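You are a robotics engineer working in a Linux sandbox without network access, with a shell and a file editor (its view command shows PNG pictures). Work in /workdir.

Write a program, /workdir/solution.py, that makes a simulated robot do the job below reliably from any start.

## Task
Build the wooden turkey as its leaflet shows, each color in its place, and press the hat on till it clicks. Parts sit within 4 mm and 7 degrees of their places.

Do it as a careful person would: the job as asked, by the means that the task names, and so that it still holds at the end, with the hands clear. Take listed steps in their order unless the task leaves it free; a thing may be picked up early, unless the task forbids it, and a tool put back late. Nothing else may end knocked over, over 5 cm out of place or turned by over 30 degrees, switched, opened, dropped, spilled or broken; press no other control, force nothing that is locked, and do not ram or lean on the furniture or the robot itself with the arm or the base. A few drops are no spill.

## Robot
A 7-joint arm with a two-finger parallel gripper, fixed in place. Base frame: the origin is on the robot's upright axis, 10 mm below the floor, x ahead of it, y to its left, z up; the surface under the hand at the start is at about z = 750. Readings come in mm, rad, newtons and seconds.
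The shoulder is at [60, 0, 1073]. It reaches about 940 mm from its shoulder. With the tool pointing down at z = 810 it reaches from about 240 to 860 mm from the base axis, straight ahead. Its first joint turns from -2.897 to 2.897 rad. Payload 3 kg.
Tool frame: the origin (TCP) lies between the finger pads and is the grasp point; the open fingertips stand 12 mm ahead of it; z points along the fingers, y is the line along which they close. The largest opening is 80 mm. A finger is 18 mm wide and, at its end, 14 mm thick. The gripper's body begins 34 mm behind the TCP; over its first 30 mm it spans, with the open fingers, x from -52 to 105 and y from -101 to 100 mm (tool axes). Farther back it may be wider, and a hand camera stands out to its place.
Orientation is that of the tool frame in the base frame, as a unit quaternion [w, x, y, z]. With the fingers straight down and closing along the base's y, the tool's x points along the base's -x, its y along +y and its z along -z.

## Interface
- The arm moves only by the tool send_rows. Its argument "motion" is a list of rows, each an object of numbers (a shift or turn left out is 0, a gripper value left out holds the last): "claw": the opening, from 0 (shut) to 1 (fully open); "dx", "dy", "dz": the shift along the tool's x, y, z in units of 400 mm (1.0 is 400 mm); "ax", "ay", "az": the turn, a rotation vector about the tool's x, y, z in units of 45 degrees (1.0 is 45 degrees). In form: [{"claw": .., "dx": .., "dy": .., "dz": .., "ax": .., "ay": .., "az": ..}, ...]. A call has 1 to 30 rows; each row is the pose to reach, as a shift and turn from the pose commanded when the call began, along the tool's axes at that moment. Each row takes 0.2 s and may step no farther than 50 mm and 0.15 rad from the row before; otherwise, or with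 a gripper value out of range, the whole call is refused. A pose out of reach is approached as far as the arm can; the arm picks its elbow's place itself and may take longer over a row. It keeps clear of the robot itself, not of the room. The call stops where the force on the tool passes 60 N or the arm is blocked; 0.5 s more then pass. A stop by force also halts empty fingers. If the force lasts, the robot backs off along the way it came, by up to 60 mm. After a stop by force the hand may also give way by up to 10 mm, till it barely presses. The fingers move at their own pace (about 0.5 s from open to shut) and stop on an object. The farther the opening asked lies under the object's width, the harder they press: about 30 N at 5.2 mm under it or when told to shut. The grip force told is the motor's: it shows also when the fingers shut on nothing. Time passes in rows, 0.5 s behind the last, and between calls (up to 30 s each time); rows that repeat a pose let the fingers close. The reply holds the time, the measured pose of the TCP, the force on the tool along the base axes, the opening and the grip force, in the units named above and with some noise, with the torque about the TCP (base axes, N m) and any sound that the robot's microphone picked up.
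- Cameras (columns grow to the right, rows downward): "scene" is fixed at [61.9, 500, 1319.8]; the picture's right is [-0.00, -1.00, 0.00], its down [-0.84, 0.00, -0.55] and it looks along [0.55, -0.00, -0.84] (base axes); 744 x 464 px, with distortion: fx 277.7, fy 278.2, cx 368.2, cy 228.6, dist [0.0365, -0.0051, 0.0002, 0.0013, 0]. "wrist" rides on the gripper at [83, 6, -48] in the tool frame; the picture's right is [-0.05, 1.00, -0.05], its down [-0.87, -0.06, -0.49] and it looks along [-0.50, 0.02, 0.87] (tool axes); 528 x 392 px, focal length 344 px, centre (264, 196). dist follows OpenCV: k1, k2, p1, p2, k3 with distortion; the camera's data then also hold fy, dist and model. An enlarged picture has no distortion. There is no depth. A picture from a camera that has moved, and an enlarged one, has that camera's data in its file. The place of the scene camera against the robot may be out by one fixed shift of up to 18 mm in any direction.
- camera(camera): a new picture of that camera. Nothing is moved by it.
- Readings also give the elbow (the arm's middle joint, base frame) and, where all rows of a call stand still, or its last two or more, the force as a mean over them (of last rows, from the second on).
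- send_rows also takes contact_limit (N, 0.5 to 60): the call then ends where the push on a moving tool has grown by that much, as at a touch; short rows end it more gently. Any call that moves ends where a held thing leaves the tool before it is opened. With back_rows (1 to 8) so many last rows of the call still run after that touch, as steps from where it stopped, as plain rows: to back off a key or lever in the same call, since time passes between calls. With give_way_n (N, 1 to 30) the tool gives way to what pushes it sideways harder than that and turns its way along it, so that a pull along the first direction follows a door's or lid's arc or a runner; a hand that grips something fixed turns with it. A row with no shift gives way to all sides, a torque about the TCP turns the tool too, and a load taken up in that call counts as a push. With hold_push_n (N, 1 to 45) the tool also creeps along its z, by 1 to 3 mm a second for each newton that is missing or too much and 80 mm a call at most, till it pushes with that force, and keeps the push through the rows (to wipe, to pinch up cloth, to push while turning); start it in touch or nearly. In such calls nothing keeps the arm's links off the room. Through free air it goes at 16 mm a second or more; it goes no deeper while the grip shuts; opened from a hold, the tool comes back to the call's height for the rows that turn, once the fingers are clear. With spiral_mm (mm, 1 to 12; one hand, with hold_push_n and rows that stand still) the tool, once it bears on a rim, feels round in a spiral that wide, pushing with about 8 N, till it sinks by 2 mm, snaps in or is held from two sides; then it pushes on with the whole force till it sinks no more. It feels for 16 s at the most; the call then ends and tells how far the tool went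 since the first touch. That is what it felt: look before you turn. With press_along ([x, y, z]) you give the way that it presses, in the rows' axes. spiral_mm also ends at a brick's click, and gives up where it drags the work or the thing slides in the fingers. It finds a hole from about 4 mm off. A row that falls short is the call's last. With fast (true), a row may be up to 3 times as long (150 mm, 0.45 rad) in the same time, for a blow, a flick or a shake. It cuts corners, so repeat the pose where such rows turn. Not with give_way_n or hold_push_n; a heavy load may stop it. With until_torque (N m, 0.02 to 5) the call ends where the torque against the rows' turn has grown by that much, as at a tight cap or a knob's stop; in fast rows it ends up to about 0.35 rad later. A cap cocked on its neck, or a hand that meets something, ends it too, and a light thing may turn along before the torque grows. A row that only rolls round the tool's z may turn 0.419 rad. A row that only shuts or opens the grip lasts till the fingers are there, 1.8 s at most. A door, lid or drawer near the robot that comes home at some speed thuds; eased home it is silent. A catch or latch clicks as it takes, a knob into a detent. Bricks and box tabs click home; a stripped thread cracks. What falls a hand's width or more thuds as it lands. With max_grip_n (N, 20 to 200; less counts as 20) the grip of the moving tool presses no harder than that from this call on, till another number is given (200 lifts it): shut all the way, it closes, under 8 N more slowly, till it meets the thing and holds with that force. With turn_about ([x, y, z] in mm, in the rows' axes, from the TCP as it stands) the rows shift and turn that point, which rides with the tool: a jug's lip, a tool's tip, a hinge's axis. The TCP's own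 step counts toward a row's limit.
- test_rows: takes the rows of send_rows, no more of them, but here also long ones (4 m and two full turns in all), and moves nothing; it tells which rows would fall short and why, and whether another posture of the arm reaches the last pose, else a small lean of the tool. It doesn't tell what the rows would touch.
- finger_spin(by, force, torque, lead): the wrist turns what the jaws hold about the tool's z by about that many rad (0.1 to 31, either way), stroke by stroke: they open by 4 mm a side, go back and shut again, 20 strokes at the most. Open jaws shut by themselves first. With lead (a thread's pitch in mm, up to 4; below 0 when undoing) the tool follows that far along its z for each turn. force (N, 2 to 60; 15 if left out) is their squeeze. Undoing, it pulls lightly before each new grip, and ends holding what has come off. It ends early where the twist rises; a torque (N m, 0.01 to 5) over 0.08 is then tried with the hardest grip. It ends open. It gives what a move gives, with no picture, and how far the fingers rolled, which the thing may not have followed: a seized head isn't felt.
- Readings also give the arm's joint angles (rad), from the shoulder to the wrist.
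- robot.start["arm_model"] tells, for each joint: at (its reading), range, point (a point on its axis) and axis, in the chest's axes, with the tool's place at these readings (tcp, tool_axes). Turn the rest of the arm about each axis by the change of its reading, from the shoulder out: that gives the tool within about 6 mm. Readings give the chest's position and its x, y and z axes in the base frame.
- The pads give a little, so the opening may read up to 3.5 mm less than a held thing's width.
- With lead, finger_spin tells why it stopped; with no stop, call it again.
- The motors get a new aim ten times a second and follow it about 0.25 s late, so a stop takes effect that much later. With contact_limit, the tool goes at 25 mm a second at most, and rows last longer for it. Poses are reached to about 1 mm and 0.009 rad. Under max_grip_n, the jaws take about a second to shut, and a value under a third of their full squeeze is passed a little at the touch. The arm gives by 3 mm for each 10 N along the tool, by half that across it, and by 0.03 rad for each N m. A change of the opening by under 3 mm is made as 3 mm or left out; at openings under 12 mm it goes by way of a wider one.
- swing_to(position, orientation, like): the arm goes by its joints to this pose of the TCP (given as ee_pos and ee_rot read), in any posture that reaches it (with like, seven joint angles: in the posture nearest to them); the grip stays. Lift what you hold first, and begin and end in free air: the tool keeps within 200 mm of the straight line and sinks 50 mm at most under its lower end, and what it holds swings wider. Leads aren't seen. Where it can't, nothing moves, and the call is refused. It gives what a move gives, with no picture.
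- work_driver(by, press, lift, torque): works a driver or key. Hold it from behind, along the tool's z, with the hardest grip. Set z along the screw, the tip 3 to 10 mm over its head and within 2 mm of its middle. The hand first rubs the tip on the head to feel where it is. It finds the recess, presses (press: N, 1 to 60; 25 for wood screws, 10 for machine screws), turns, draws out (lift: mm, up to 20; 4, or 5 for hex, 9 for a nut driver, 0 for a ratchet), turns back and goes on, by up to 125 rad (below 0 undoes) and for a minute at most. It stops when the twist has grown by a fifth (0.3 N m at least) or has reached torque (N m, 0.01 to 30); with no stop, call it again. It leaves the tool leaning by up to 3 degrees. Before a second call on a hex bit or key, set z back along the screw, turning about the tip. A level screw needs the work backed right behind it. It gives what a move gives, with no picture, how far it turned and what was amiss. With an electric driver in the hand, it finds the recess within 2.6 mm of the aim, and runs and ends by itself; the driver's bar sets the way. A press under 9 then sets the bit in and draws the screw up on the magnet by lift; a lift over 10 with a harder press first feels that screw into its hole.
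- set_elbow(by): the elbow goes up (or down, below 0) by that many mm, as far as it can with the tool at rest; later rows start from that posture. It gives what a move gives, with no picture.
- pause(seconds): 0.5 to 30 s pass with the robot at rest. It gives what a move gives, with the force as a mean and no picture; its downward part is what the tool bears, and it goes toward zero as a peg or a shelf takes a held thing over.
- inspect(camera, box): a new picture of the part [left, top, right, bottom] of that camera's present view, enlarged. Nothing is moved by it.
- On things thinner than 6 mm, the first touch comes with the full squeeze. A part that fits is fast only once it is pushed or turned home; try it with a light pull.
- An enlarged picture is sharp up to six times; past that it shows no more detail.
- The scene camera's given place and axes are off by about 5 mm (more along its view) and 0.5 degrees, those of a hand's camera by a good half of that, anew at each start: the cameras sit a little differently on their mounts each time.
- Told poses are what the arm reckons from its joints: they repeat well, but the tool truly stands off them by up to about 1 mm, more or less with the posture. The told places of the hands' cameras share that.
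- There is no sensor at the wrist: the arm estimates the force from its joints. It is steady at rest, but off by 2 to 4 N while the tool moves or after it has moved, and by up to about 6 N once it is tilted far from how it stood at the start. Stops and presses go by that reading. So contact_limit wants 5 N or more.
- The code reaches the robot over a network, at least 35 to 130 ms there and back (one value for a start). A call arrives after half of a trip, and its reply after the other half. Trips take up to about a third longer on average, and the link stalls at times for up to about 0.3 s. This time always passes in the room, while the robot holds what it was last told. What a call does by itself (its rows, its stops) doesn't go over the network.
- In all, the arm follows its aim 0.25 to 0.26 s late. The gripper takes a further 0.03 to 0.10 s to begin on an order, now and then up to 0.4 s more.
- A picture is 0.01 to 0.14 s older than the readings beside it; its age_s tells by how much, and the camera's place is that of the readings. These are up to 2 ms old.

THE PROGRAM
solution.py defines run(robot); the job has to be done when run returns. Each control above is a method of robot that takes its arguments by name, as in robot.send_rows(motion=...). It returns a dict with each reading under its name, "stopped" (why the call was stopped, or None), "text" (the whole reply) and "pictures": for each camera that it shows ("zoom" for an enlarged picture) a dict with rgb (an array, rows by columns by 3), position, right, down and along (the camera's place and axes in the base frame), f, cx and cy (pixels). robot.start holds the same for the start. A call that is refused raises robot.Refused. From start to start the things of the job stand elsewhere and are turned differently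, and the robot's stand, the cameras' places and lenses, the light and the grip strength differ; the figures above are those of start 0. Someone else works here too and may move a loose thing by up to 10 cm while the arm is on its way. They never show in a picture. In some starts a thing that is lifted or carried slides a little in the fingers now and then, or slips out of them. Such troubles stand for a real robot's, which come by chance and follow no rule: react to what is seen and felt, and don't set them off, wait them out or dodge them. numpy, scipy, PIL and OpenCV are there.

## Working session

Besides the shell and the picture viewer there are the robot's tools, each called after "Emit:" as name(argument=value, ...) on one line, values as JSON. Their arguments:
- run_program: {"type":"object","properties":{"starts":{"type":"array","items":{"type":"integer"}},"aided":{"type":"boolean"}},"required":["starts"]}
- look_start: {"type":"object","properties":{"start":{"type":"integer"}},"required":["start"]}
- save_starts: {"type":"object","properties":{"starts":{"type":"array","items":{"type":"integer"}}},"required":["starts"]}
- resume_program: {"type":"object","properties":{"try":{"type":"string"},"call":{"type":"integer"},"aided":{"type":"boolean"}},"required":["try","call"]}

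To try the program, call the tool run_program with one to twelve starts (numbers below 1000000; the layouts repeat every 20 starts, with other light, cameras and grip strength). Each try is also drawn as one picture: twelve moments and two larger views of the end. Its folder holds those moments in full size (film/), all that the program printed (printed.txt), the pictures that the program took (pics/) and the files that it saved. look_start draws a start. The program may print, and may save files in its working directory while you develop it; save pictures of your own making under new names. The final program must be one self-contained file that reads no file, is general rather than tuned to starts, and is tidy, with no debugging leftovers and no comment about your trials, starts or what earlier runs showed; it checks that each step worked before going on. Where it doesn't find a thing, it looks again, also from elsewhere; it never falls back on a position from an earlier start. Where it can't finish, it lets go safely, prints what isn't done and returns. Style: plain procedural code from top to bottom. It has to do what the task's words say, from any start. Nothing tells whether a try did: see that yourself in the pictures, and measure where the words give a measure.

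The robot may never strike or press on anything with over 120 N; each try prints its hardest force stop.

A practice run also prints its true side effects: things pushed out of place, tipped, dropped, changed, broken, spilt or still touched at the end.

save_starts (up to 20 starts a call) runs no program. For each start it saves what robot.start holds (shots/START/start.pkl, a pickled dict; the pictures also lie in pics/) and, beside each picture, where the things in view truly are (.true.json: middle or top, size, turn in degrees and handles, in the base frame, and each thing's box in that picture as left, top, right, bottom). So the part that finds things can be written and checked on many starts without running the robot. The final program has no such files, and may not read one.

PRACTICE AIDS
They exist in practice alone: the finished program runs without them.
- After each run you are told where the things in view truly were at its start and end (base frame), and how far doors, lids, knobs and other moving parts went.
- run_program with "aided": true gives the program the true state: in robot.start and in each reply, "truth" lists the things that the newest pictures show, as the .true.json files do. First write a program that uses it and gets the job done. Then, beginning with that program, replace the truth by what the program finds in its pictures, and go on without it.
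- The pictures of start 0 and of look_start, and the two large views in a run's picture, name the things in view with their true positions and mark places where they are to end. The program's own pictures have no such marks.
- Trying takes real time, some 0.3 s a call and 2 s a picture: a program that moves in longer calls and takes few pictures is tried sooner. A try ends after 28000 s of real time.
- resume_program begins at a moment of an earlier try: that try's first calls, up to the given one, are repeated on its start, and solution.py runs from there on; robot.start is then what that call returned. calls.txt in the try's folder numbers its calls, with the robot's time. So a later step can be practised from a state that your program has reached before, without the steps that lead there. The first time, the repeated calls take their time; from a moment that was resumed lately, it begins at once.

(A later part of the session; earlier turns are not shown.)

```bash
cd /workdir; cat dev/src/1_model.py dev/src/4_find.py
```

```text
"""Builds the wooden turkey as its leaflet shows.

The kit's parts are known by shape and colour. They are found by fitting their outlines to pictures
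of the hand camera, and each grasp is chosen against a model of the hand and of what stands around.
Lengths are in mm and angles in degrees, but for the joints (rad). Poses are 4 x 4 matrices.
"""
import contextlib
import itertools

import cv2
import numpy as np
from scipy.spatial import ConvexHull, cKDTree
from scipy.spatial.transform import Rotation

W = {}  # all that is known about the robot and the table, filled in as the job goes on


# ---------------------------------------------------------------- geometry

def shift(x, y=None, z=None):
    pose = np.eye(4)
    pose[:3, 3] = x if y is None else (x, y, z)
    return pose


def turn(x=0.0, y=0.0, z=0.0):
    pose = np.eye(4)
    pose[:3, :3] = cv2.Rodrigues(np.radians([x, y, z]))[0]
    return pose


def inverse(pose):
    return np.linalg.inv(pose)


def apply(pose, points):
    return np.asarray(points, float) @ pose[:3, :3].T + pose[:3, 3]


def unit(vectors):
    return vectors / np.maximum(np.linalg.norm(vectors, axis=-1, keepdims=True), 1e-9)


def rotation_vector(pose):
    return Rotation.from_matrix(pose[:3, :3]).as_rotvec()


def heading(vector):
    return np.degrees(np.arctan2(vector[1], vector[0]))


def angle_between(a, b):
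    return np.degrees(np.arccos(np.clip(unit(a) @ unit(b), -1, 1)))


def lean(pose):
    return np.degrees(np.arccos(np.clip(pose[2, 2], -1, 1)))


def distance(a, b):
    return np.linalg.norm(a[:3, 3] - b[:3, 3])


# ---------------------------------------------------------------- the kit, at its nominal size

# A tone is log(red / green), log(green / blue) and log brightness, less those of the racks.
TONES = {
    "rack": (0.0, 0.0, 0.0), "white": (0.03, 0.06, 0.44), "black": (0.01, 0.02, -1.0),
    "cream": (0.08, 0.16, 0.14), "pale": (0.21, 0.29, 0.0), "walnut": (0.30, 0.25, -0.43),
    "dark": (0.30, 0.23, -0.72), "brown": (0.36, 0.36, -0.38), "orange": (0.60, 0.58, -0.26),
    "red": (0.75, 0.10, -0.6), "green": (-0.11, 0.34, -0.44), "yellow": (0.27, 0.91, -0.13),
}
RACK_TOP, HOLDER_HEIGHT, PLATE_TOP, TAB, SLOT_DEPTH = 8.0, 14.0, 21.8, 23.7, 22.0
DRUM_RADIUS, DRUM_AXIS = 68.0, 34.0
ROWS = {"large": (52.0, (-48, -24, 0, 24, 48)), "small": (25.0, (-36, -12, 12, 36)),
        "wing": (-8.1, (-58, 58)), "head": (-8.1, (0,))}
PEGS = ((-86.0, -46.0), (86.0, -46.0))
BALL, BALL_RADIUS, HAT_SEAT = 73.5, 18.0, 91.0
BLADES = {  # (half width, height) up the outline
    "large": ((7, TAB), (17.7, 60), (21.9, 80), (23, 95), (21, 107.5), (14.7, 117), (6, 125), (0, 129)),
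    "small": ((7, TAB), (15, 51.6), (17, 65.8), (16.5, 74), (12.8, 81.6), (7.7, 86.6), (0, 90.3)),
    "wing": ((7, TAB), (16.2, 45), (17.9, 54), (16.9, 60), (12.3, 65), (0, 70.5)),
}
RACK = (128.5, 162.5)  # half its size
HOLDERS = ((-87.5, 117.5), (0, 117.5), (87.5, 117.5), (-44, 12), (44, 12))  # on both racks
LAST_HOLDER = ((80, -100), (-76, -98))  # on the right rack, on the left rack
PAGE = shift(0, 0, 1.9) @ turn(x=60)  # the leaflet's page leans back; x runs across it and y up it
TOP_VIEW, TOP_VIEW_SCALE = np.array([100.4, 43.9]), 0.46  # its picture "from above"
KIT = {"large": ("red", "red", "orange", "orange", "yellow"), "small": ("green", "green", "cream", "cream"),
       "head": ("brown",), "wing": ("dark", "dark"), "hat": ("black",), "pumpkin": ("orange", "white")}


def box(xs, ys, zs):
    return np.array(list(itertools.product(xs, ys, zs)), float)


def lathe(profile, sides=28):
    a = np.linspace(0, 2 * np.pi, sides, endpoint=False)
    return np.vstack([np.c_[r * np.cos(a), r * np.sin(a), np.full(sides, z)] for r, z in profile])


def ball(centre, radius, sides=28):
    a = np.linspace(0, np.pi, sides // 2 + 1)
    return lathe(zip(radius * np.sin(a), radius * np.cos(a)), sides) + centre


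def plate_outline():
    a = np.radians(np.linspace(0, 90, 7))
    corner = np.c_[92 + 28 * np.cos(a), 47 + 28 * np.sin(a)]
    return np.vstack([corner, corner[::-1] * (-1, 1), -corner, corner[::-1] * (1, -1)])


def slot_frame(y, angle):
    """Where the end of a tab sits in the body when it is home."""
    return shift(0, y, DRUM_AXIS) @ turn(y=angle) @ shift(0, 0, DRUM_RADIUS - SLOT_DEPTH)


def solids(kind):
    """The convex pieces of a thing, as (tone, corners); "own" is the colour of the single part."""
    tab = ("pale", np.vstack([box((-7, 7), (-3, 3), (3, TAB)), box((-5.2, 5.2), (-1.2, 1.2), (0,))]))
    if kind in BLADES:
        return [("own", np.vstack([box((-w, w), (-3, 3), (z,)) for w, z in BLADES[kind]])), tab]
    if kind == "head":
        hat = [(tone.replace("own", "black"), corners + (0, 0, HAT_SEAT)) for tone, corners in solids("hat")]
        return [("own", ball((0, 0, BALL), BALL_RADIUS)), ("own", lathe(((12.1, 24.2), (9.6, 59)))), tab,
                ("pale", lathe(((3.05, 91), (3.05, 97.7), (2, 98.8)), 12)),
                ("yellow", apply(shift(0, -17, 71.5) @ turn(x=90), lathe(((5, 0), (0.5, 10.5)), 12))),
                ("red", ball((0, -14.5, 59), 4.5, 12)),
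                ("white", ball((-7, -14.5, 78.5), 4.2, 12)), ("white", ball((7, -14.5, 78.5), 4.2, 12)),
                *(hat if W.get("hat is on") else ())]
    if kind == "hat":
        return [("own", lathe(((20, 0), (20, 3)))), ("own", lathe(((12.2, 8), (10.7, 25.7)))),
                ("yellow", lathe(((12.8, 3), (12.4, 8))))]
    if kind == "pumpkin":
        flesh = lathe(((13.3, 0), (17.6, 5), (20, 10), (20.1, 15), (18, 21), (12.8, 26.7)), 32)
        flesh[:, :2] *= np.resize((1, 0.97, 0.94, 0.97), (len(flesh), 1))
        return [("own", flesh), ("dark", lathe(((4, 26.7), (3, 35.7)), 12))]
    if kind == "body":
        a = np.radians(np.arange(-90, 91, 6))
        arc = zip(DRUM_RADIUS * np.sin(a), DRUM_AXIS + DRUM_RADIUS * np.cos(a))
        return [("walnut", np.vstack([box((x,), (-21.9, 64.2), (z, PLATE_TOP)) for x, z in arc])),
                (None, np.vstack([box((x,), (y,), (0, PLATE_TOP)) for x, y in plate_outline()]))]
    if kind == "peg":
        return [(None, lathe(((3.7, 0), (3.7, 11)), 16))]
    if kind == "holder":
        return [(None, box((-15, 15), (-13, 13), (0, HOLDER_HEIGHT)))]
    if kind == "leaflet":
        return [(None, apply(PAGE, box((-210, 210), (0, 300), (-4, 0))))]
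    return [("rack", box((-1, 1), (-1, 1), (0, 1)) * (*RACK, RACK_TOP))]


def patch_marks(corners, pose, spacing):
    """Marks round a dark patch, whose corners run anticlockwise in the xy plane of a pose."""
    found = []
    corners = np.c_[corners, np.zeros(len(corners))]
    for a, b in zip(corners, np.roll(corners, -1, 0)):
        count = max(1, round(np.linalg.norm(b - a) / spacing))
        inward = pose[:3, :3] @ np.cross((0, 0, 1), unit(b - a))
        found += [(*apply(pose, a + (b - a) * (i + 0.5) / count), *inward, *pose[:3, 2], -9, 9)
                  for i in range(count)]
    return found


def marks(kind):
    """Points on a thing's surface where light meets dark. Each has its place, the way to the dark
    side, the surface's normal, and the range of slopes, toward the dark side, that it is seen from."""
    found = []
    if kind == "holder":
        found += patch_marks(((7.4, 3.4), (-7.4, 3.4), (-7.4, -3.4), (7.4, -3.4)),
                             shift(0, 0, HOLDER_HEIGHT), 1.5)
    if kind == "leaflet":
        first_step = ((-176.6, 210), (-132, 203), (-121.9, 216.4), (-123.1, 225.9), (-130.5, 237),
                      (-141.6, 243.4), (-152.7, 243.4), (-163.9, 237), (-175.6, 222.1))
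        drum = np.array(((68, 64.2), (-68, 64.2), (-68, -21.9), (68, -21.9)))
        for patch in (first_step, TOP_VIEW + TOP_VIEW_SCALE * plate_outline(), TOP_VIEW + TOP_VIEW_SCALE * drum):
            found += patch_marks(patch, PAGE, 6)
    if kind == "body":
        across = np.array([0.0, 1.0, 0.0])
        for y, angles in (ROWS["large"], ROWS["small"], (ROWS["head"][0], (-58, 0, 58))):
            ends = (-86, *angles, 86)
            for a, b in zip(ends, ends[1:]):
                for angle, side in itertools.product(np.linspace(a + 9.5, b - 9.5, (b - a) // 7), (-1, 1)):
                    frame = slot_frame(y, angle)
                    found.append((*apply(frame, (0, 3.35 * side, SLOT_DEPTH)), *across * side, *frame[:3, 2], -9, 9))
            for angle, side, off in itertools.product(angles, (-1, 1), (-1.4, 0, 1.4)):
                frame = slot_frame(y, angle)
                ways = (*frame[:3, 0] * -side, *frame[:3, 2])
                found.append((*apply(frame, (8.65 * side, off, SLOT_DEPTH - 0.5)), *ways, -9, -0.9))
                found.append((*apply(frame, (7.33 * side, off * 0.6, SLOT_DEPTH - 2.8)), *ways, -0.45, 9))
    return np.array(found, float).reshape(-1, 11)


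def skin(corners, spacing):
    """Points all over the hull of some corners."""
    points = [corners]
    for a, b, c in corners[ConvexHull(corners).simplices]:
        n = int(max(np.linalg.norm(a - b), np.linalg.norm(b - c), np.linalg.norm(c - a)) / spacing * 1.5) + 1
        i, j = np.triu_indices(n + 1)
        points.append(a + np.outer(j, b - a) / n + np.outer(i, c - b) / n)
    points = np.vstack(points)
    return points[np.unique(np.round(points / spacing), axis=0, return_index=True)[1]]


def faces_of(corners):
    """Planes round some corners, as rows of outward normal and offset. Round things get fewer."""
    faces = np.unique(np.round(ConvexHull(corners).equations, 4), axis=0)
    if len(faces) > 90:
        ways = np.unique(np.round(ball((0, 0, 0), 1, 16), 4), axis=0)
        faces = np.c_[ways, -(corners @ ways.T).max(0)]
    return faces


def scale_of(kind):
    """Kits come a little larger or smaller; the leaflet is a sheet of A3."""
    return 1.0 if kind == "leaflet" else W["scale"]


def shape(kind):
    """A kind of thing at the size that it has here."""
    if kind not in W["shapes"]:
        pieces = []
        for tone, corners in solids(kind):
            corners = corners[ConvexHull(corners).vertices] * scale_of(kind)
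            pieces.append((tone, corners, faces_of(corners)))
        spots = marks(kind)
        spots[:, :3] *= scale_of(kind)
        corners = np.vstack([piece[1] for piece in pieces])
        middle = (corners.min(0) + corners.max(0)) / 2
        radius = np.linalg.norm(corners - middle, axis=1).max()
        cloud = np.vstack([skin(piece[1], max(3.5, radius / 26)) for piece in pieces])
        W["shapes"][kind] = {"pieces": pieces, "marks": spots, "corners": corners, "middle": middle,
                             "radius": radius, "cloud": cloud}
    return W["shapes"][kind]


def sized(pose):
    """A nominal pose within a thing, at the kit's size."""
    return shift(pose[:3, 3] * (W["scale"] - 1)) @ pose


def new_thing(kind, colour=None, base=None, within=None):
    thing = {"kind": kind, "colour": colour, "pose": None, "base": base, "within": within, "seat": None}
    W["things"].append(thing)
    return thing


def name_of(thing):
    return " ".join(word for word in (thing["colour"], thing["kind"]) if word)


def middle_of(thing):
    return apply(thing["pose"], shape(thing["kind"])["middle"])


def corners_of(thing):
    return apply(thing["pose"], shape(thing["kind"])["corners"])


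def room_of(thing, margin):
    return ball(middle_of(thing), shape(thing["kind"])["radius"] + margin, 8)


def cloud_of(thing):
    return apply(thing["pose"], shape(thing["kind"])["cloud"])


def known_things(*left_out):
    """All things whose pose is known. Those that ride on another are first brought along with it."""
    for thing in W["things"]:
        if thing["base"]:
            thing["pose"] = None if thing["base"]["pose"] is None else thing["base"]["pose"] @ thing["within"]
    return [t for t in W["things"] if t["pose"] is not None and not any(t is other for other in left_out)]


def of_kind(*kinds):
    return [thing for thing in known_things() if thing["kind"] in kinds]


def ground(points):
    """The height of the table, or of the rack or the body's plate, under some points."""
    heights = np.full(np.shape(points)[:-1], W["table"])
    for thing in of_kind("rack", "body"):
        half, top = (RACK, RACK_TOP) if thing["kind"] == "rack" else (plate_outline().max(0), PLATE_TOP)
        inside = (np.abs(apply(inverse(thing["pose"]), points)[..., :2]) / W["scale"] < half).all(-1)
        heights = np.where(inside, W["table"] + top * W["scale"], heights)
    return heights


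# ---------------------------------------------------------------- finding things

KEYS = {  # a point well inside the main colour of each kind
    "large": (0, 0, 85), "small": (0, 0, 62), "wing": (0, 0, 50), "head": (0, 0, 60), "hat": (0, 0, 12),
    "pumpkin": (0, 0, 14), "body": (0, 21, 70), "rack": (0, 0, RACK_TOP),
    "leaflet": apply(PAGE, (*TOP_VIEW, 0)),
}
LARGE_THINGS = {  # the tone and width of the patch round that point, how many such are tried, and how far round each
    "rack": ("rack", 260, 4, 100), "body": ("walnut", 130, 6, 66), "leaflet": ("walnut", 85, 12, 52),
}
GRID = np.dstack([*np.meshgrid(np.arange(-500, 1050, 4.0), np.arange(-1050, 1050, 4.0)), np.zeros((525, 388))])


def key_of(thing):
    return apply(thing["pose"], np.multiply(KEYS[thing["kind"]], scale_of(thing["kind"])))


def ways_to_rest(kind):
    """The ways in which a kind of thing stands or lies, the likeliest first: for each, its turns."""
    def spun(tip, span, step, rolls=(0,)):
        return [turn(z=a) @ turn(x=tip) @ turn(z=roll) for a in range(0, span, step) for roll in rolls]

    if kind in BLADES:
        return [spun(0, 180, 15), spun(90, 360, 10), spun(79, 360, 10, (90,)), spun(58, 360, 15), spun(30, 360, 20)]
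    return {"head": [spun(83, 360, 12, (-60, 60))], "body": [spun(0, 360, 6)], "rack": [spun(0, 180, 3)],
            "hat": [spun(0, 1, 1), spun(112, 360, 15), spun(180, 1, 1)], "leaflet": [spun(0, 360, 3)],
            "pumpkin": [spun(0, 1, 1), spun(72, 360, 15), spun(115, 360, 20)]}[kind]


def resting(kind, turned, spot):
    """The pose in which a turned thing rests on the ground with its key point over a spot."""
    key = key_of({"kind": kind, "pose": turned})
    floor = ground(spot) if kind in KIT else W["table"]
    return shift(*(spot - key)[:2], floor - apply(turned, shape(kind)["corners"])[:, 2].min()) @ turned


def in_sight(picture, points, covers=()):
    """Which points lie in a picture, and clear of the fingers and of the main pieces of some things."""
    clear = np.ones(picture["rgb"].shape[:2], np.float32)
    solid = [apply(pose, FINGER) for pose in picture["fingers"]]
    solid += [apply(thing["pose"], shape(thing["kind"])["pieces"][0][1]) for thing in (*covers, *picture["load"])]
    for corners in solid:
        cv2.fillConvexPoly(clear, cv2.convexHull(project(picture, corners).astype(np.int32)), 0)
    pixels = project(picture, points)
    return in_frame(picture, pixels) & (sample(clear, pixels) > 0.99)


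def likely_spots(pictures, tone, height, size, count):
< truncated lines 337-369 >
...ng["kind"] in KIT:
        trials = [(1, pose, (4, 4, 2, 2, 2, 8) if lean(pose) < 10 else (4, 4, 4, 8, 8, 8))]
    if thing["kind"] in ("hat", "pumpkin"):  # it may be propped on the edge of a rack
        trials.append((0.93, pose, (5, 5, 5, 15, 15, 15)))
    if thing["kind"] in BLADES and abs(pose[2, 1]) > 0.95:
        flat = resting(thing["kind"], turn(z=heading(pose[:, 2]) + 90) @ turn(x=90), key_of(dict(thing, pose=pose)))
        trials = [(0.93, *trials[0][1:]), (1, flat, (4, 4, 0.5, 0.1, 0.1, 8))]
    for weight, pose, spread in trials:
        pose, share = refine(dict(thing, pose=pose), pictures, spread, others, reaches=(6, 4, 3, 2))
        contrast = search(thing, pictures, [pose], others=others)[0][0]
        fits.append((weight * np.sqrt(share * max(contrast, 0)), pose))
    return max(fits, key=lambda fit: fit[0])


def sightings(thing, pictures, turns):
    """Yields (merit, pose) for the spots where a thing may rest in one of some turns."""
    kind = thing["kind"]
    size = 1.3 * shape(kind)["radius"] if lean(turns[0]) else 26
    tone, size, count, reach = LARGE_THINGS.get(kind, (name_of(thing), size, 16, 9 + size / 7))
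    height = key_of(dict(thing, pose=resting(kind, turns[0], np.zeros(3))))[2] - W["table"] + 5
    for spot in likely_spots(pictures, tone, height, size, count):
        facing = [turned for turned in turns if kind != "leaflet" or angle_between(turned[:2, 1], spot[:2]) < 60]
        poses = [resting(kind, turned, spot) for turned in facing]
        views, others = best_views(pictures, spot), neighbours(thing, poses[0]) if kind != "body" else ()
        rough = search(thing, views[:3], poses, reach, 2.2 + reach / 20, 2.3 + reach / 20)[:5]
        if kind == "rack":  # no one picture shows all of it
            views = best_views(pictures, key_of(dict(thing, pose=rough[0][1])), 10)
            poses = [pose @ shift(0, y, 0) for _, pose in rough[:3] for y in range(-80, 81, 20)]
            rough = search(thing, views, poses, 10, 4, 4)[:4]
        if kind == "body":  # its drum looks much the same from behind
            poses = [shift(0, 0, z * W["table doubt"]) @ resting(kind, turn(z=a) @ pose, key_of(dict(thing, pose=pose)))
                     for _, pose in rough[:3] for a in (-4, 0, 4, 176, 180, 184) for z in (-2, 0, 2)]
            rough = search(thing, views, poses, 24, 3, 2.5)[:5]
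        rough = search(thing, views, [pose for _, pose in rough], 6, 2, 2.5, others)[:2]
        if rough[0][0] > 0.06:
            yield max((settle(thing, pose, views) for _, pose in rough), key=lambda fit: fit[0])


def is_taken(thing, pose):
    """Whether something else is known to be where a thing would be."""
    key, cloud = key_of(dict(thing, pose=pose)), cloud_of(dict(thing, pose=pose))
    for other in known_things(thing):
        pieces = [piece[1:] for piece in shape(other["kind"])["pieces"]][:1 if other["kind"] == "body" else None]
        if other["kind"] in (*KIT, "leaflet", "body", thing["kind"]):
            if gap_to(pieces, apply(inverse(other["pose"]), key)[None]) < 2:
                return True
        if other["kind"] in KIT and thing["kind"] in KIT:
            if np.mean(cKDTree(cloud_of(other)).query(cloud, distance_upper_bound=5)[0] < 5) > 0.35:
                return True
    return False


def find(thing, pictures):
    """Looks for a thing all over some pictures, and notes its pose, or None."""
    best, thing["pose"], thing["base"] = (0.6 if thing["kind"] == "leaflet" else 0.3, None), None, None
    fits = ((merit * weight, pose) for turns, weight in zip(ways_to_rest(thing["kind"]), (1, 0.9, 0.8, 0.8, 0.8))
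            for merit, pose in sightings(thing, pictures, turns))
    for merit, pose in fits:
        if merit > best[0] and not is_taken(thing, pose):
            best = merit, pose
        if best[0] > 0.66:
            break
    thing["merit"], thing["pose"] = best
    return thing["pose"] is not None


def confirmed_pose(thing, pictures):
    """The pose of a thing that is still about where it was, or None."""
    merit, pose = settle(thing, thing["pose"], best_views(pictures, middle_of(thing)))
    return pose if merit > 0.45 else None


def learn_tones(pictures):
    """Finds what neutral grey and the table look like in this light."""
    tones = np.vstack([tone_of(cv2.resize(p["rgb"][:290], None, fx=0.2, fy=0.2, interpolation=cv2.INTER_AREA))
                       .reshape(-1, 3) for p in pictures])
    warmth = tones[:, 0] + tones[:, 1]
    low, high = np.percentile(warmth, (2, 12))
    W["neutral"] = np.median(tones[(warmth >= low) & (warmth <= high)], axis=0)
    W["table tone"] = np.median(tones, axis=0)
    W["neutral"][2] = W["table tone"][2] - 0.2
    if of_kind("rack"):
        W["neutral"] = tone_of(colour_at(pictures, rack_points(np.linspace(-0.9, 0.9, 9), RACK_TOP)))
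        W["table tone"] = tone_of(colour_at(pictures, rack_points((-1.12, 1.12), 0)))
    for picture in pictures:
        picture["maps"].clear()


def find_parts(pictures):
    """Finds the parts and learns their tones, which helps with those that were not seen well."""
    for part in W["parts"]:
        find(part, pictures)
    for part in sorted(of_kind(*KIT), key=lambda part: part["merit"]):
        spot, usual = key_of(part), np.array(TONES[part["colour"]])
        if part["merit"] > 0.4:
            tone = tone_of(colour_at(best_views(pictures, spot), spot + box((-2, 2), (-2, 2), (-2, 2)))) - W["neutral"]
            leeway = np.array((0.25, 0.25, 0)) * np.hypot(*usual[:2])
            W["tones"][name_of(part)] = np.clip(tone, usual - leeway, usual + leeway)
    for picture in pictures:
        picture["maps"].clear()
    for part in W["parts"]:
        if part["merit"] < 0.55:
            find(part, pictures)


def rack_points(across, height):
    points = box(across, np.linspace(-0.9, 0.9, 9), (1,)) * (*RACK, height) * W["scale"]
    return np.vstack([apply(rack["pose"], points) for rack in of_kind("rack")])


def colour_at(pictures, points):
    colours = [sample(cv2.blur(p["rgb"], (3, 3)), project(p, points))[in_sight(p, points)] for p in pictures]
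    return np.median(np.vstack(colours), axis=0)


def find_clutter(pictures):
    """Fences the hand into the area that is seen to be open, since walls may stand beyond it, and
    takes every wide patch of the table that is neither bare nor known for an obstacle."""
    bearings, ranges = np.meshgrid(np.radians(np.arange(-150, 150, 0.5)), np.arange(300, 1100, 6.0))
    points = np.dstack([ranges * np.cos(bearings), ranges * np.sin(bearings), np.full(ranges.shape, W["table"])])
    bare = views = 0
    for picture in pictures:
        tones = tone_of(sample(cv2.blur(picture["rgb"], (5, 5)), project(picture, points)))
        seen = in_sight(picture, points, of_kind("leaflet", "body", *KIT))
        bare = bare + seen * (np.linalg.norm((tones - W["table tone"])[..., :2], axis=-1) < 0.065)
        views = views + seen
    free = (bare > 0.3 * views) | (ground(points) > W["table"])
    known = cKDTree(np.vstack([cloud_of(thing)[:, :2] for thing in known_things()]))
    free |= known.query(points[..., :2], distance_upper_bound=9)[0] < 9
    free = cv2.morphologyEx(free.astype(np.uint8), cv2.MORPH_OPEN, np.ones((3, 3)))
    _, labels, sizes, _ = cv2.connectedComponentsWithStats(free)
    table = points[labels == 1 + sizes[1:, cv2.CC_STAT_AREA].argmax()]
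    W["fence"] = ConvexHull(np.vstack([table, lathe(((480, 0),))])[:, :2]).equations
    blocked = (free == 0) & (np.cumsum(free, axis=0) > 8)
    for rack in of_kind("rack"):  # what shows in front of a rack is the floor
        local = apply(inverse(rack["pose"]), points)
        blocked &= (local[..., 1] > -0.7 * RACK[1]) | (np.abs(local[..., 0]) > RACK[0] + 150)
    blocked = cv2.morphologyEx(blocked.astype(np.uint8), cv2.MORPH_OPEN, np.ones((7, 7)))
    rim = blocked > cv2.erode(blocked, np.ones((3, 3)))
    top = points[::2, ::2][blocked[::2, ::2] > 0] + (0, 0, 100)
    W["clutter"] = np.vstack([top] + [points[rim] + (0, 0, z) for z in range(10, 101, 10)])


def ring(bearings, radius, slant, away, height=0):
    return [view_pose(apply(turn(z=a), (radius, 0, W["table"] + height)), a, slant, away) for a in bearings]


def survey(robot, offset=0):
    """Pictures of the whole work area, from a near arc and a far one."""
    middle = W["bearing"] + offset
    return look_from(robot, ring(middle + np.arange(-48, 49, 16), 560, 30, 450)
                     + ring(middle - np.arange(-45, 46, 15), 730, 22, 420))


def find_body_and_leaflet(robot):
    pictures, first = [], W["bearing"]
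    for bearings in ((-25, 0, 25), (40, 12, -12, -40), (-60, 60)):
        pictures += look_from(robot, ring(first + np.array(bearings), 600, 36, 480))
        learn_tones(pictures)
        if find(W["body"], pictures):
            place = W["body"]["pose"][:2, 3]
            W["bearing"] = heading(place)
            pictures += look_from(robot, ring(W["bearing"] + np.array((12, -12)), np.linalg.norm(place) + 190, 48, 470, 90))
            if find(W["leaflet"], pictures) and find(W["body"], pictures):
                return pictures
    raise RuntimeError("the turkey's body and the leaflet were not both found")


def measure_body(robot):
    """Looks at the body from all round, to learn its pose, the kit's size and the camera's seat."""
    body = W["body"]
    centre, bearing = key_of(body), W["bearing"]
    views = [view_pose(centre + apply(turn(z=bearing), (0, aside, 0)), bearing + swing, slant, away)
             for swing, slant, away, aside in ((-80, 35, 260, 0), (0, 38, 380, 150), (0, 25, 450, 0),
                                               (0, 25, 190, 0), (0, 38, 380, -150), (80, 35, 260, 0), (170, 20, 230, 0))]
    pictures = look_from(robot, views, ball(centre, 68, 12))
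    rough, trials = (body["pose"], W["mount"], W["scale"]), []
    for half_turn in (0, 180):
        body["pose"] = shift(centre) @ turn(z=half_turn) @ shift(-centre) @ rough[0]
        W.update(mount=rough[1], scale=rough[2], shapes={})
        trials.append((calibrate(body, pictures), body["pose"], W["mount"], W["scale"]))
    share, body["pose"], mount, scale = max(trials, key=lambda trial: trial[0])
    W.update({"mount": mount, "scale": scale, "shapes": {}, "table": body["pose"][2, 3], "table doubt": 0.3})
    if share < 0.6:
        raise RuntimeError("what was taken for the body doesn't fit its shape")
    for peg, (x, y) in zip(W["pegs"], PEGS):
        peg.update(base=body, within=sized(shift(x, y, PLATE_TOP)))


def find_racks(pictures):
    W["things"] = [thing for thing in W["things"] if thing["kind"] not in ("rack", "holder")]
    for _ in LAST_HOLDER:
        find(new_thing("rack"), pictures)
    for rack in of_kind("rack"):
        place = rack["pose"][:3, 3]
        if rack["pose"][:2, 1] @ place[:2] < 0:
            rack["pose"] = rack["pose"] @ turn(z=180)
        on_left = heading(place) > W["bearing"]
        for x, y in (*HOLDERS, LAST_HOLDER[int(on_left)]):
            new_thing("holder", None, rack, sized(shift(x, y, RACK_TOP)))
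    learn_tones(pictures)


def read_leaflet(robot):
    """The colours of the feathers and pumpkins, from left to right, as the view from above shows them."""
    spots = {"large": [box((x - 2, x, x + 2), (67.1,), (0,)) for x in (50.9, 74.7, 98.6, 120.9, 144.8)],
             "small": [box((x - 2, x, x + 2), (54.7,), (0,)) for x in (70, 90.7, 108.2, 130.5)],
             "pumpkin": [((x - 4.8, 22.4, 0), (x, 17.7, 0), (x + 4.8, 22.4, 0)) for x in (60.8, 139.7)]}
    leaflet, readings = W["leaflet"], []
    panel = apply(leaflet["pose"] @ PAGE, box((-60, 60), (-38, 38), (0,)) + (*TOP_VIEW, 0))
    for aside, slant in ((-15, 32), (15, 32), (0, 42), (-30, 25), (30, 25)):
        view = view_pose(panel.mean(0), heading(leaflet["pose"][:, 1]) + aside, slant, 340)
        for picture in look_from(robot, [view], panel):
            pose = search(leaflet, [picture], [leaflet["pose"]], 10, 1.5, 1.5)[0][1]
            pose, share = refine(dict(leaflet, pose=pose), [picture], (4, 4, 2, 0.5, 0.5, 3), frame=shift(panel.mean(0)))
            reading = {}
            for kind, places in spots.items():
                tones = [tone_of(colour_at([picture], apply(pose @ PAGE, place))) - W["neutral"] for place in places]
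                reading[kind] = min(itertools.permutations(KIT[kind]), key=lambda order: sum(
                    np.linalg.norm((tone - TONES[name])[:2]) ** 2 for tone, name in zip(tones, order)))
            if share > 0.5:
                if reading in readings:
                    return reading
                readings.append(reading)
    raise RuntimeError("the leaflet could not be read")


def wake(robot):
    """Takes down what the robot tells of itself at the start."""
    start = robot.start
    W.clear()
    W.update({"held": None, "retreat": None, "clicked": False, "unsure": False, "misses": 0, "failed": [],
              "scene gain": np.ones(3)})
    note(start)
    W["bearing"] = np.clip(heading(W["tool"][:3, 3]), -50, 50)
    W["chest"] = shift(start["chest position"])
    W["chest"][:3, :3] = np.transpose(start["chest axes"])
    W["arm"] = {key: np.array(start["arm_model"][key], float) for key in ("at", "range", "point", "axis")}
    W["arm"].update(tool=inverse(W["chest"]) @ W["tool"], range=W["arm"]["range"] + (0.14, -0.14))
    W["arm"]["range"][2], W["arm"]["range"][3, 0] = (-1.1, 1.1), 0.68  # the elbow stays up and a little bent
    W["lenses"] = {name: picture_from(start["pictures"][name], name == "scene") for name in ("wrist", "scene")}
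    W["camera"] = inverse(W["tool"]) @ W["lenses"]["wrist"]["told"]
    camera = np.vstack([apply(W["camera"], CAMERA_CASE), box((30,), (-8, 8), (-80, -100))])
    W["hand"] = [(corners, faces_of(corners)) for corners in (*HAND_PIECES, camera)]
    W["finger"] = [(corners, faces_of(corners)) for corners in FINGER_PIECES]


def take_stock(robot):
    """Finds the body, the leaflet, the racks and the parts. Returns what the leaflet asks for."""
    W.update({"things": [], "shapes": {}, "tones": {}, "scale": 0.96, "mount": np.eye(4), "table": 745.0,
              "table doubt": 8, "clutter": np.zeros((1, 3)), "fence": np.array([[0, 0, -99]])})
    W["body"], W["leaflet"] = new_thing("body"), new_thing("leaflet")
    W["pegs"] = [new_thing("peg") for _ in PEGS]
    W["parts"] = [new_thing(kind, colour) for kind, colours in KIT.items() for colour in colours]
    first_pictures = find_body_and_leaflet(robot)
    measure_body(robot)
    pictures = survey(robot)
    find_racks(pictures)
    if confirmed_pose(W["body"], pictures) is None or not find(W["leaflet"], first_pictures):
        raise RuntimeError("the body or the leaflet is not where it was")
    find_parts(pictures)
    find_clutter(pictures)
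    grey, W["scene gain"] = rack_points(np.linspace(-0.8, 0.8, 9), RACK_TOP), np.ones(3)
    W["scene gain"] = colour_at(pictures, grey) / colour_at([look(robot, camera="scene")], grey)
    return read_leaflet(robot)
```

```bash
cd /workdir; cat dev/src/5_plan.py
```

```text
# ---------------------------------------------------------------- choosing grasps

HOVER = 60.0  # how far from a grasp or a place the hand pauses
ABOVE = 50.0  # from how much higher it comes down to there with a part
NEAR = 32.0  # how far over its seat a part is lined up
EASY = 7.0  # for a move that costs less, no detour is looked for
ENOUGH = 8  # with so many grasps to choose from, a place is within easy reach
SLACK = 8.0  # how much wider than a part the fingers open
LUMPS = {"head": BALL, "pumpkin": 13.5}  # how high up these are round


def grasp_shapes(kind):
    """Ways to hold a kind of part, but for turns about its own axis: (cost, tool's pose in the part)."""
    def hold(height, turned, back):
        return shift(0, 0, height * W["scale"]) @ turned @ shift(0, 0, back) @ turn(y=180)

    if kind in BLADES:
        tip, widest = BLADES[kind][-1][1], max(BLADES[kind])[1]
        by_faces = [(cost + (a / 50) ** 2, hold(tip - 18, turn(y=a), back))
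                    for a in range(-45, 46, 15) for cost, back in ((0, -7), (0.5, 5), (1, 14), (1.5, 18))]
        by_faces += [(4, hold(widest - 5, turn(y=a * side), back))
                     for a in range(45, 140, 15) for side in (-1, 1) for back in (7, 16)]
        slants = (0, -11, 11, -22, 22) if kind == "wing" else (0, -7, 7)  # with more, the part turns in the grip
        by_edges = [(1 + abs(a) / 60, hold(widest - abs(a) / 9, turn(y=a) @ turn(x=b) @ turn(z=90), 3))
                    for a in slants for b in np.linspace(-88, 88, 17)]
        by_tab = [(8, hold(13, turn(x=b * side) @ turn(z=90), back))
                  for b, back in ((70, 3), (90, 3), (90, 10), (110, 3)) for side in (-1, 1)]
        return by_faces + by_edges + by_tab
    if kind == "head":
        by_neck = [(cost, hold(height, turn(y=a * side), 5)) for cost, height in ((0, 41), (1, 32), (2, 12))
                   for a in (55, 62, 70, 90) for side in (-1, 1)]
        return by_neck + [(cost, hold(BALL, turn(y=a), back)) for cost, back in ((0.5, 4), (1.5, 7.5))
                          for a in range(-90, 91, 10)]
    if kind == "hat":
        by_crown = [(abs(a) / 20, shift(0, 0, apply(turn(y=a), FINGER_PIECES[0])[:, 2].max()) @ hold(4.5, turn(y=a), 0))
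                    for a in range(-90, 91, 15)]
        return by_crown + [(3, hold(1.5, turn(y=a), 3)) for a in range(135, 226, 15)]
    by_stem = [(3.2, hold(31, turn(y=a), 8.3 + a ** 2 / 170)) for a in (-16, -8, 0, 8, 16)]
    return [(0, hold(13.5, turn(y=a), 4)) for a in range(-180, 180, 15)] + by_stem


def squared(part):
    """A part's pose as it will be between the fingers, which set right a slight lean."""
    pose = part["pose"]
    return shift(pose[:3, 3]) @ turn(z=heading(pose[:, 0])) if lean(pose) < 5 else pose


def sway(part):
    """How much wider the fingers have to open for a part's lean."""
    return 2 * max(0, np.linalg.norm(corners_of(part) - corners_of(dict(part, pose=squared(part))), axis=1).max() - 1)


def tool_on(part, grasp):
    """The tool's pose for a grasp, lifted where the fingertips would meet the ground."""
    tool = squared(part) @ grasp
    half = min(20, np.abs(apply(inverse(grasp), shape(part["kind"])["corners"])[:, 1]).max())
    tips = apply(tool, box((-9, 9), (-half - 18, -half, half, half + 18), (12,)))
    return shift(0, 0, np.clip((ground(tips) + 0.8 - tips[:, 2]).max(), 0, 12)) @ tool


def grasps(part):
    """The grasps that a part offers where it is: (cost, shape, tool's pose in the part, width), cheap first."""
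    kind, pose, cloud = part["kind"], squared(part), shape(part["kind"])["cloud"]
    rolls, found = (0, 180), []
    if kind not in BLADES:
        rolls = range(0, 360, 20) if lean(pose) < 15 else heading(pose[2]) + np.array((0, 180, -16, 16, 164, 196))
    shapes = [(cost, turn(z=roll) @ grasp) for cost, grasp in grasp_shapes(kind) for roll in rolls]
    if kind in LUMPS and lean(pose) >= 15:  # at a pinch, a round part is taken from any side
        centre = inverse(pose) @ shift(apply(pose, (0, 0, LUMPS[kind] * W["scale"])))
        shapes += [(9, centre @ turn(z=a) @ turn(y=180 - slant) @ shift(0, 0, -5))
                   for a in range(0, 360, 20) for slant in (-60, -40, -20, 0, 25)]
    for cost, grasp in shapes:
        if (pose @ grasp)[2, 2] > -0.25:
            continue
        tool = tool_on(part, grasp)
        local = apply(inverse(tool) @ pose, cloud)
        if kind in BLADES:  # off the ground, a slanted hand would hold it by the fingers' corners only
            cost += distance(tool, pose @ grasp) * max(0, 165 - lean(tool)) / 20
        cost += 4 * sum(np.abs((tool - failed) * (30, 30, 30, 1)).max() < 12 for failed in W["failed"])
        between = local[(np.abs(local[:, 0]) < 9.5) & (np.abs(local[:, 2] - 2) < 9), 1]
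        lopsided = (between.min() + between.max()) / 2 if len(between) > 3 else np.inf
        if abs(lopsided) < 3 and gap_to(W["hand"], local) > 3:
            grasp = grasp @ shift(0, lopsided, 0)
            found.append((cost + lopsided ** 2 / 4, grasp, inverse(pose) @ tool_on(part, grasp), np.ptp(between)))
    return sorted(found, key=lambda entry: entry[0])


def way_out(pose):
    """The way in which a part leaves a place: along its axis, or straight up where it lies."""
    return pose[:3, 2] if lean(pose) < 66 else np.array([0.0, 0.0, 1.0])


def ways_clear(part, pose, out, around):
    """Shifts that take a part so far out of a place that it can be lifted straight up: a long one and the least."""
    cloud = cloud_of(dict(part, pose=pose))[::2, None] + np.outer(range(0, 130, 10), (0, 0, 1))
    length = NEAR
    while out[2] < 0.99 and length < 95 and around.query(cloud + out * length, distance_upper_bound=9)[0].min() < 9:
        length += 7
    return [out * far for far in sorted({max(length, HOVER), length}, reverse=True)]


def stop_cost(tool, opening, ways, around, known):
    """How good a pose is for taking or leaving a part. Returns a cost, the joints and the way out."""
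    label = np.round(np.r_[tool[:3].ravel() * 20, opening / 4, ways[0]]).astype(int).tobytes()
    if label in known:
        return known[label]
    known[label] = (np.inf, None, None)
    room = hand_room(tool, opening, around)
    joints = posture_for(tool) if room > 1.5 else None
    if joints is None or arm_room(joints, around) < 5:
        return known[label]
    worst = strain(joints)[0]
    for choice in ([tool[:3, 2] * -HOVER], ways):
        for way in choice:
            hover = shift(way) @ tool
            path = [shift(way / 2) @ tool] + [raised(hover, hover[2, 3] + rise) for rise in (0, 25, ABOVE)]
            gap = min(hand_room(pose, opening, around) for pose in path)
            postures = [posture_for(pose, joints) for pose in path[1::2] if gap > 1.5]
            if postures and all(there is not None for there in postures):
                room, worst = min(room, gap), max(worst, *(strain(there)[0] for there in postures))
                break
        else:
            return known[label]
    if way_up(path[-1], postures[-1], W["table"] + 350, around)[1] is not None:
        known[label] = (0.03 * max(0, 11 - room) ** 2 + 0.35 * worst + 1 + tool[2, 2], joints, way)
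    return known[label]


def sight_cost(kind, tool, goal, around):
    """How badly the camera sees the lower end of a held part while that is lined up."""
    ray = (tool @ W["camera"] - goal)[:3, 3]
    line = apply(goal, (0, 0, NEAR)) + np.outer(np.linspace(0.1, 0.9, 20), ray)
    end_on = max(0, 30 - angle_between(ray, goal[:3, 2])) * (kind != "head")
    return (end_on / 8) ** 2 + 1.5 * (around.query(line, distance_upper_bound=10)[0].min() < 10)


def pose_at(base, within):
    return base["pose"] @ within if base else within


def best_move(part, places, around, known, limit=np.inf):
    """The best way to bring a part to one of some places (cost, base, pose in the base), or None."""
    best, held = None, part is W["held"]
    goals = [pose_at(base, within) for _, base, within in places]
    ways = [ways_clear(part, goal, way_out(goal if place[1] else np.eye(4)), around)
            for goal, place in zip(goals, places)]
    own_ways, slack = ways_clear(part, part["pose"], way_out(squared(part)), around), SLACK + sway(part)
    for cost, grasp, in_part, width in [(0, None, inverse(W["in hand"]), W["opening"] + 1)] if held else grasps(part):
        if cost >= limit:
            break
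        take = (0, None, None) if held else stop_cost(squared(part) @ in_part, width + slack, own_ways, around, known)
        for index, (extra, base, within) in enumerate(places):
            tool, total = goals[index] @ in_part, cost + take[0] + extra
            if total < limit and base:
                total += sight_cost(part["kind"], tool, goals[index], around)
            if total < limit:
                leave = stop_cost(tool, width + SLACK, ways[index], around, known)
                if total + leave[0] < limit:
                    limit = total + leave[0]
                    best = {"cost": limit, "part": part, "grasp": grasp, "width": width, "place": index,
                            "base": base, "within": within, "take": take[1:], "leave": leave[1:]}
    return best


def free_spots(part, count=4):
    """Roomy, flat spots within easy reach."""
    spots = GRID[::5, ::5].reshape(-1, 3)
    spots = spots[np.abs(np.linalg.norm(spots, axis=1) - 570) < 130]
    rims = ground(spots[:, None] + lathe(((45, 0),), 8)) - W["table"]
    spots = spots[(np.abs(rims - RACK_TOP * W["scale"]) < 1).all(1)]
    tall = surroundings(part, *of_kind("rack")).data
    room = cKDTree(tall[:, :2]).query(spots[:, :2])[0]
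    chosen = []
    while len(chosen) < count and room.max(initial=0) > 32:
        chosen.append(spots[room.argmax()])
        room[np.linalg.norm(spots - chosen[-1], axis=1) < 110] = 0
    return chosen


def waiting_places(part):
    """Where a part can be left to be taken anew: good places, and failing these, spots where it can lie."""
    kind, pose, spots = part["kind"], part["pose"], free_spots(part)
    if kind in ("hat", "pumpkin"):
        tips = [tip for tip in ((25, 60) if kind == "pumpkin" else (25, 112)) if tip < lean(pose) - 30]
        turns = [(tip / 15, turn(z=a) @ turn(x=tip) @ turn(z=90 - heading(pose[2])))
                 for a in range(0, 360, 40) for tip in tips] + [(25, turn(z=a) @ pose) for a in range(60, 301, 40)]
        standing = [(3, None, resting(kind, turn(z=a), spot)) for spot in spots for a in range(0, 360, 40)]
        return standing, [(cost, None, resting(kind, turned, spot)) for spot in spots for cost, turned in turns]
    loose = cKDTree(np.vstack([cloud_of(other) for other in of_kind(*KIT) if other is not part] + [W["clutter"]]))
    standing = [(3, holder, turn(z=a)) for holder in of_kind("holder") for a in (0, 180)]
    level = turn(z=-heading(pose[:, 2])) @ pose
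    if kind in BLADES:
        level = turn(z=90) @ turn(x=90) @ turn(z=180 * (pose[2, 1] < 0))
        on_top = sized(shift(-0.61 * BLADES[kind][-1][1], 0, HOLDER_HEIGHT + 3)) @ level
        if abs(pose[2, 1]) > 0.9 and middle_of(part)[2] < ground(middle_of(part)) + 12:
            standing += [(4, None, holder["pose"] @ turn(z=a) @ on_top)
                         for holder in of_kind("holder") for a in range(0, 360, 90)]
    lying = [(max(0, abs(a) - 45) / 15, None, resting(kind, turn(z=heading(-spot) + a) @ level, spot))
             for spot in spots for a in range(-135, 181, 45)]
    return [[place for place in places if others.query(cloud_of(dict(part, pose=pose_at(*place[1:]))))[0].min() > 7]
            for places, others in ((standing, loose), (lying if lean(level) > 60 else [], surroundings(part)))]


def plan_for(part, base, within, direct=False):
    """The next move for a part on its way to its place, or None."""
    step = {"head": 360, "hat": 20, "pumpkin": 20}.get(part["kind"], 180)
    places = [(0, base, within @ turn(z=a)) for a in range(0, 360, step)]
    around, known = surroundings(part), {}
    best = best_move(part, places, around, known)
    if direct or best and best["cost"] < EASY:
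        return best
    (standing, lying), weighed = waiting_places(part), set()
    while True:
        detour = best_move(part, standing, around, known, best["cost"] if best else np.inf)
        if not detour or detour["place"] in weighed:
            return detour or best or best_move(part, lying, around, known)
        weighed.add(detour["place"])
        cost, stand, pose = standing[detour["place"]]
        onward = best_move(dict(part, pose=pose_at(stand, pose)), places, around, known)
        standing[detour["place"]] = (max(cost, 1 + onward["cost"]) if onward else np.inf, stand, pose)


def showing_poses():
    """Two poses, turned against each other, in which the fixed camera sees the held part from the side."""
    lens, around, choices = W["lenses"]["scene"], surroundings(W["held"]), []
    spots = [(middle_of(rack) * share + middle_of(W["body"]) * (1 - share)) * (1, 1, 0) + (0, 0, W["table"] + height)
             for rack in of_kind("rack") for share in (0.1, 0.5, 1) for height in (220, 290)]
    for spot, side, lead in itertools.product(spots, (0, 180), (-25, 0, 25)):
        ray = eye(lens)[:3, 3] - spot
        facing = shift(spot) @ turn(z=heading(ray) + 90) @ turn(x=105 + angle_between(ray, np.array([0, 0, 1])))
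        poses = [facing @ turn(y=lead + a) @ turn(z=side) for a in (-35, 35)]
        cost = np.linalg.norm(ray) / 300 + (spot[2] - W["table"]) / 100
        for pose in poses:
            seen = in_frame(lens, project(lens, corners_of(dict(W["held"], pose=pose @ W["in hand"]))), 25).all()
            joints = posture_for(pose) if seen and cost < np.inf else None
            if joints is None or not swing_is_free(joints, joints, around):
                cost = np.inf
                continue
            points = arm_at(joints)[1]
            arm = cKDTree(np.vstack([np.linspace(points[1], points[3], 8), np.linspace(points[3], points[5], 8)]))
            cover = max(0, 170 - arm.query(spot + np.outer(np.linspace(0, 1, 30), ray))[0].min())
            cost += cover / 10 + strain(joints)[0] + np.abs(joints - W["joints"]).max() / 3 + pose[2, 2]
        choices.append((cost, poses))
    cost, poses = min(choices, key=lambda choice: choice[0])
    return poses if cost < np.inf else []


def fewest_choices(steps):
    """With how many grasps, up to enough, the hardest of the wings and pumpkins can be set in, in its turn."""
    real, counts = W["things"], []
    W["things"] = [thing for thing in real if thing["kind"] not in KIT]
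    for kind, colour, base, within in sum(steps, []):
        if kind in ("wing", "pumpkin"):
            around, part = surroundings(), {"kind": kind, "pose": shift(0, 0, 2000)}
            goal = base["pose"] @ within
            ways = ways_clear(part, goal, way_out(goal), around)
            costs = (stop_cost(goal @ grasp, width + SLACK, ways, around, {})[0]
                     for _, grasp, _, width in grasps(part) if grasp[2, 2] < -0.69)
            counts.append(sum(itertools.islice((1 for cost in costs if cost < 4), ENOUGH)))
        new_thing(kind, colour, W["things"][-1] if kind == "hat" else base, within)
    W["things"] = real
    return min(counts)


def on_table(points):
    """Which points lie where there is sure to be table: in or near the span of the large things on it."""
    sides = ConvexHull(np.vstack([corners_of(thing) for thing in of_kind(*LARGE_THINGS)])[:, :2]).equations
    return (points[..., :2] @ sides[:, :2].T + sides[:, 2]).max(-1) < 45


def take_cost(part, around):
    ways = ways_clear(part, part["pose"], way_out(squared(part)), around)
    return min((cost + stop_cost(squared(part) @ in_part, width + SLACK, ways, around, {})[0]
                for cost, _, in_part, width in grasps(part) if cost < 6), default=np.inf)


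def useful_drags(part, around):
    """Level shifts that take a part past nothing and to where it lies more in the open, the best first."""
    cloud, found = cloud_of(part), []
    tall = cKDTree(around.data[around.data[:, 2] > W["table"] + 40, :2])
    least = min(around.query(cloud)[0].min(), 4) - 0.5
    for way in lathe(((1, 0),), 16):
        for length in range(5, 161, 5):
            there = cloud + way * length
            if around.query(there, distance_upper_bound=5)[0].min() < least or (ground(there) > there[:, 2] + 3).any():
                break
            if length % 40 == 0 and on_table(there.mean(0)):
                moved = dict(part, pose=shift(way * length) @ part["pose"])
                room = min(tall.query(middle_of(moved)[:2])[0], 130)
                found.append((min(take_cost(moved, around), 12) - room / 30 + length / 80, way * length))
    return [way for _, way in sorted(found, key=lambda entry: entry[0])]


def best_drag(part):
    """How to draw a part out under the shut fingers: the tool's pose at the touch and its shift, or None."""
    around, cloud, tools = surroundings(part), cloud_of(part), []
    tips = box((-9, 9), (-15, 15), (12,))
    spots = [middle_of(part) + part["pose"][:3, 2] * share * shape(part["kind"])["radius"]
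             for share in ((0.3, 0.7, -0.2, -0.7) if part["kind"] in BLADES else (0.45 * (part["kind"] == "head"),))]
    for slant, spot, angle in itertools.product((0, -25, 25, -45, -60), spots, range(0, 360, 20)):
        tool = turn(z=angle) @ turn(y=180 - slant)
        ends = apply(tool, tips)
        top = cloud[np.linalg.norm((cloud - spot)[:, :2], axis=1) < 10, 2].max()
        tool = shift((*spot[:2], top) - ends[ends[:, 2] < ends[:, 2].min() + 1].mean(0)) @ tool
        if not any(np.allclose(tool, failed, atol=3) for failed in W["failed"]) and hand_room(tool, 0, around) > 4:
            tools.append(tool)
    known, up = {}, [np.array([0, 0, HOVER])]
    for way, tool in itertools.product(useful_drags(part, around), tools):
        if (all(hand_room(shift(way * share) @ tool, 0, around) > 4 for share in np.linspace(1, 0.1, 10))
                and all(stop_cost(pose, 0, up, around, known)[0] < 5 for pose in (tool, shift(way) @ tool))):
            return tool, way
    return None


def possible_pushes():
    """Ways to push the body along the table by its drum: (length, tool's pose at the touch, way), short first."""
    body, found = W["body"], {}
    around = surroundings(body, *W["pegs"])
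    others = [cloud_of(thing) for thing in known_things(body) if not thing["base"]]
    others = cKDTree(np.vstack(others + [W["clutter"]])[:, :2])
    touch = apply(turn(y=55), (0, 0, DRUM_RADIUS)) + (0, 0, DRUM_AXIS)
    for angle, x, y in ((0, -touch[0], 14), (180, touch[0], 14), (90, 0, -21.9), (270, 0, 64.2)):
        frame = body["pose"] @ sized(shift(x, y, touch[2])) @ turn(z=angle)
        for roll, length in itertools.product((0, 180), range(40, 170, 30)):
            tool, way = frame @ shift(-9, 0, 12) @ turn(z=roll) @ turn(y=180), frame[:3, 0]
            plate = (cloud_of(body)[::2, None] + np.outer(range(0, length + 1, 10), way))[..., :2]
            gaps = others.query(plate, distance_upper_bound=20)[0].min(0)
            path = [shift(way * far) @ tool for far in range(-20, length + 1, 20)]
            if (gaps[1:].min() >= min(gaps[0], 14) and on_table(plate).all()
                    and min(hand_room(pose, 36, around) for pose in path) > 8
                    and all(posture_for(shift(0, 0, z) @ pose) is not None for pose in (path[0], path[-1]) for z in (0, 60))):
                found[length, angle] = (length, tool, way)
    return [found[key] for key in sorted(found)]


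def best_push(steps):
    """The shortest push that brings all places on the body within easy reach, or None where none helps."""
    body, pose = W["body"], W["body"]["pose"]
    best = (fewest_choices(steps), None)
    for length, tool, way in possible_pushes() if best[0] < ENOUGH / 2 else ():
        if best[0] < ENOUGH:
            body["pose"] = shift(way * length) @ pose
            best = max(best, (fewest_choices(steps), (length, tool, way)), key=lambda choice: choice[0])
    body["pose"] = pose
    return best[1]


def leaflet_steps(colours):
    """The steps of the leaflet in their order; each lists its places as (kind, colour, base, pose in the base)."""
    steps, head = [], next(part for part in W["parts"] if part["kind"] == "head")
    for kind in ("large", "small", "wing", "head"):
        y, angles = ROWS[kind]
        places = sorted(zip(angles, colours.get(kind, KIT[kind])), key=lambda place: -abs(place[0]))
        steps.append([(kind, colour, W["body"], sized(slot_frame(y, angle))) for angle, colour in places])
    steps.append([("hat", "black", head, sized(shift(0, 0, HAT_SEAT)))])
    steps.append([("pumpkin", colour, peg, np.eye(4)) for colour, peg in zip(colours["pumpkin"], W["pegs"])])
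    return steps
```

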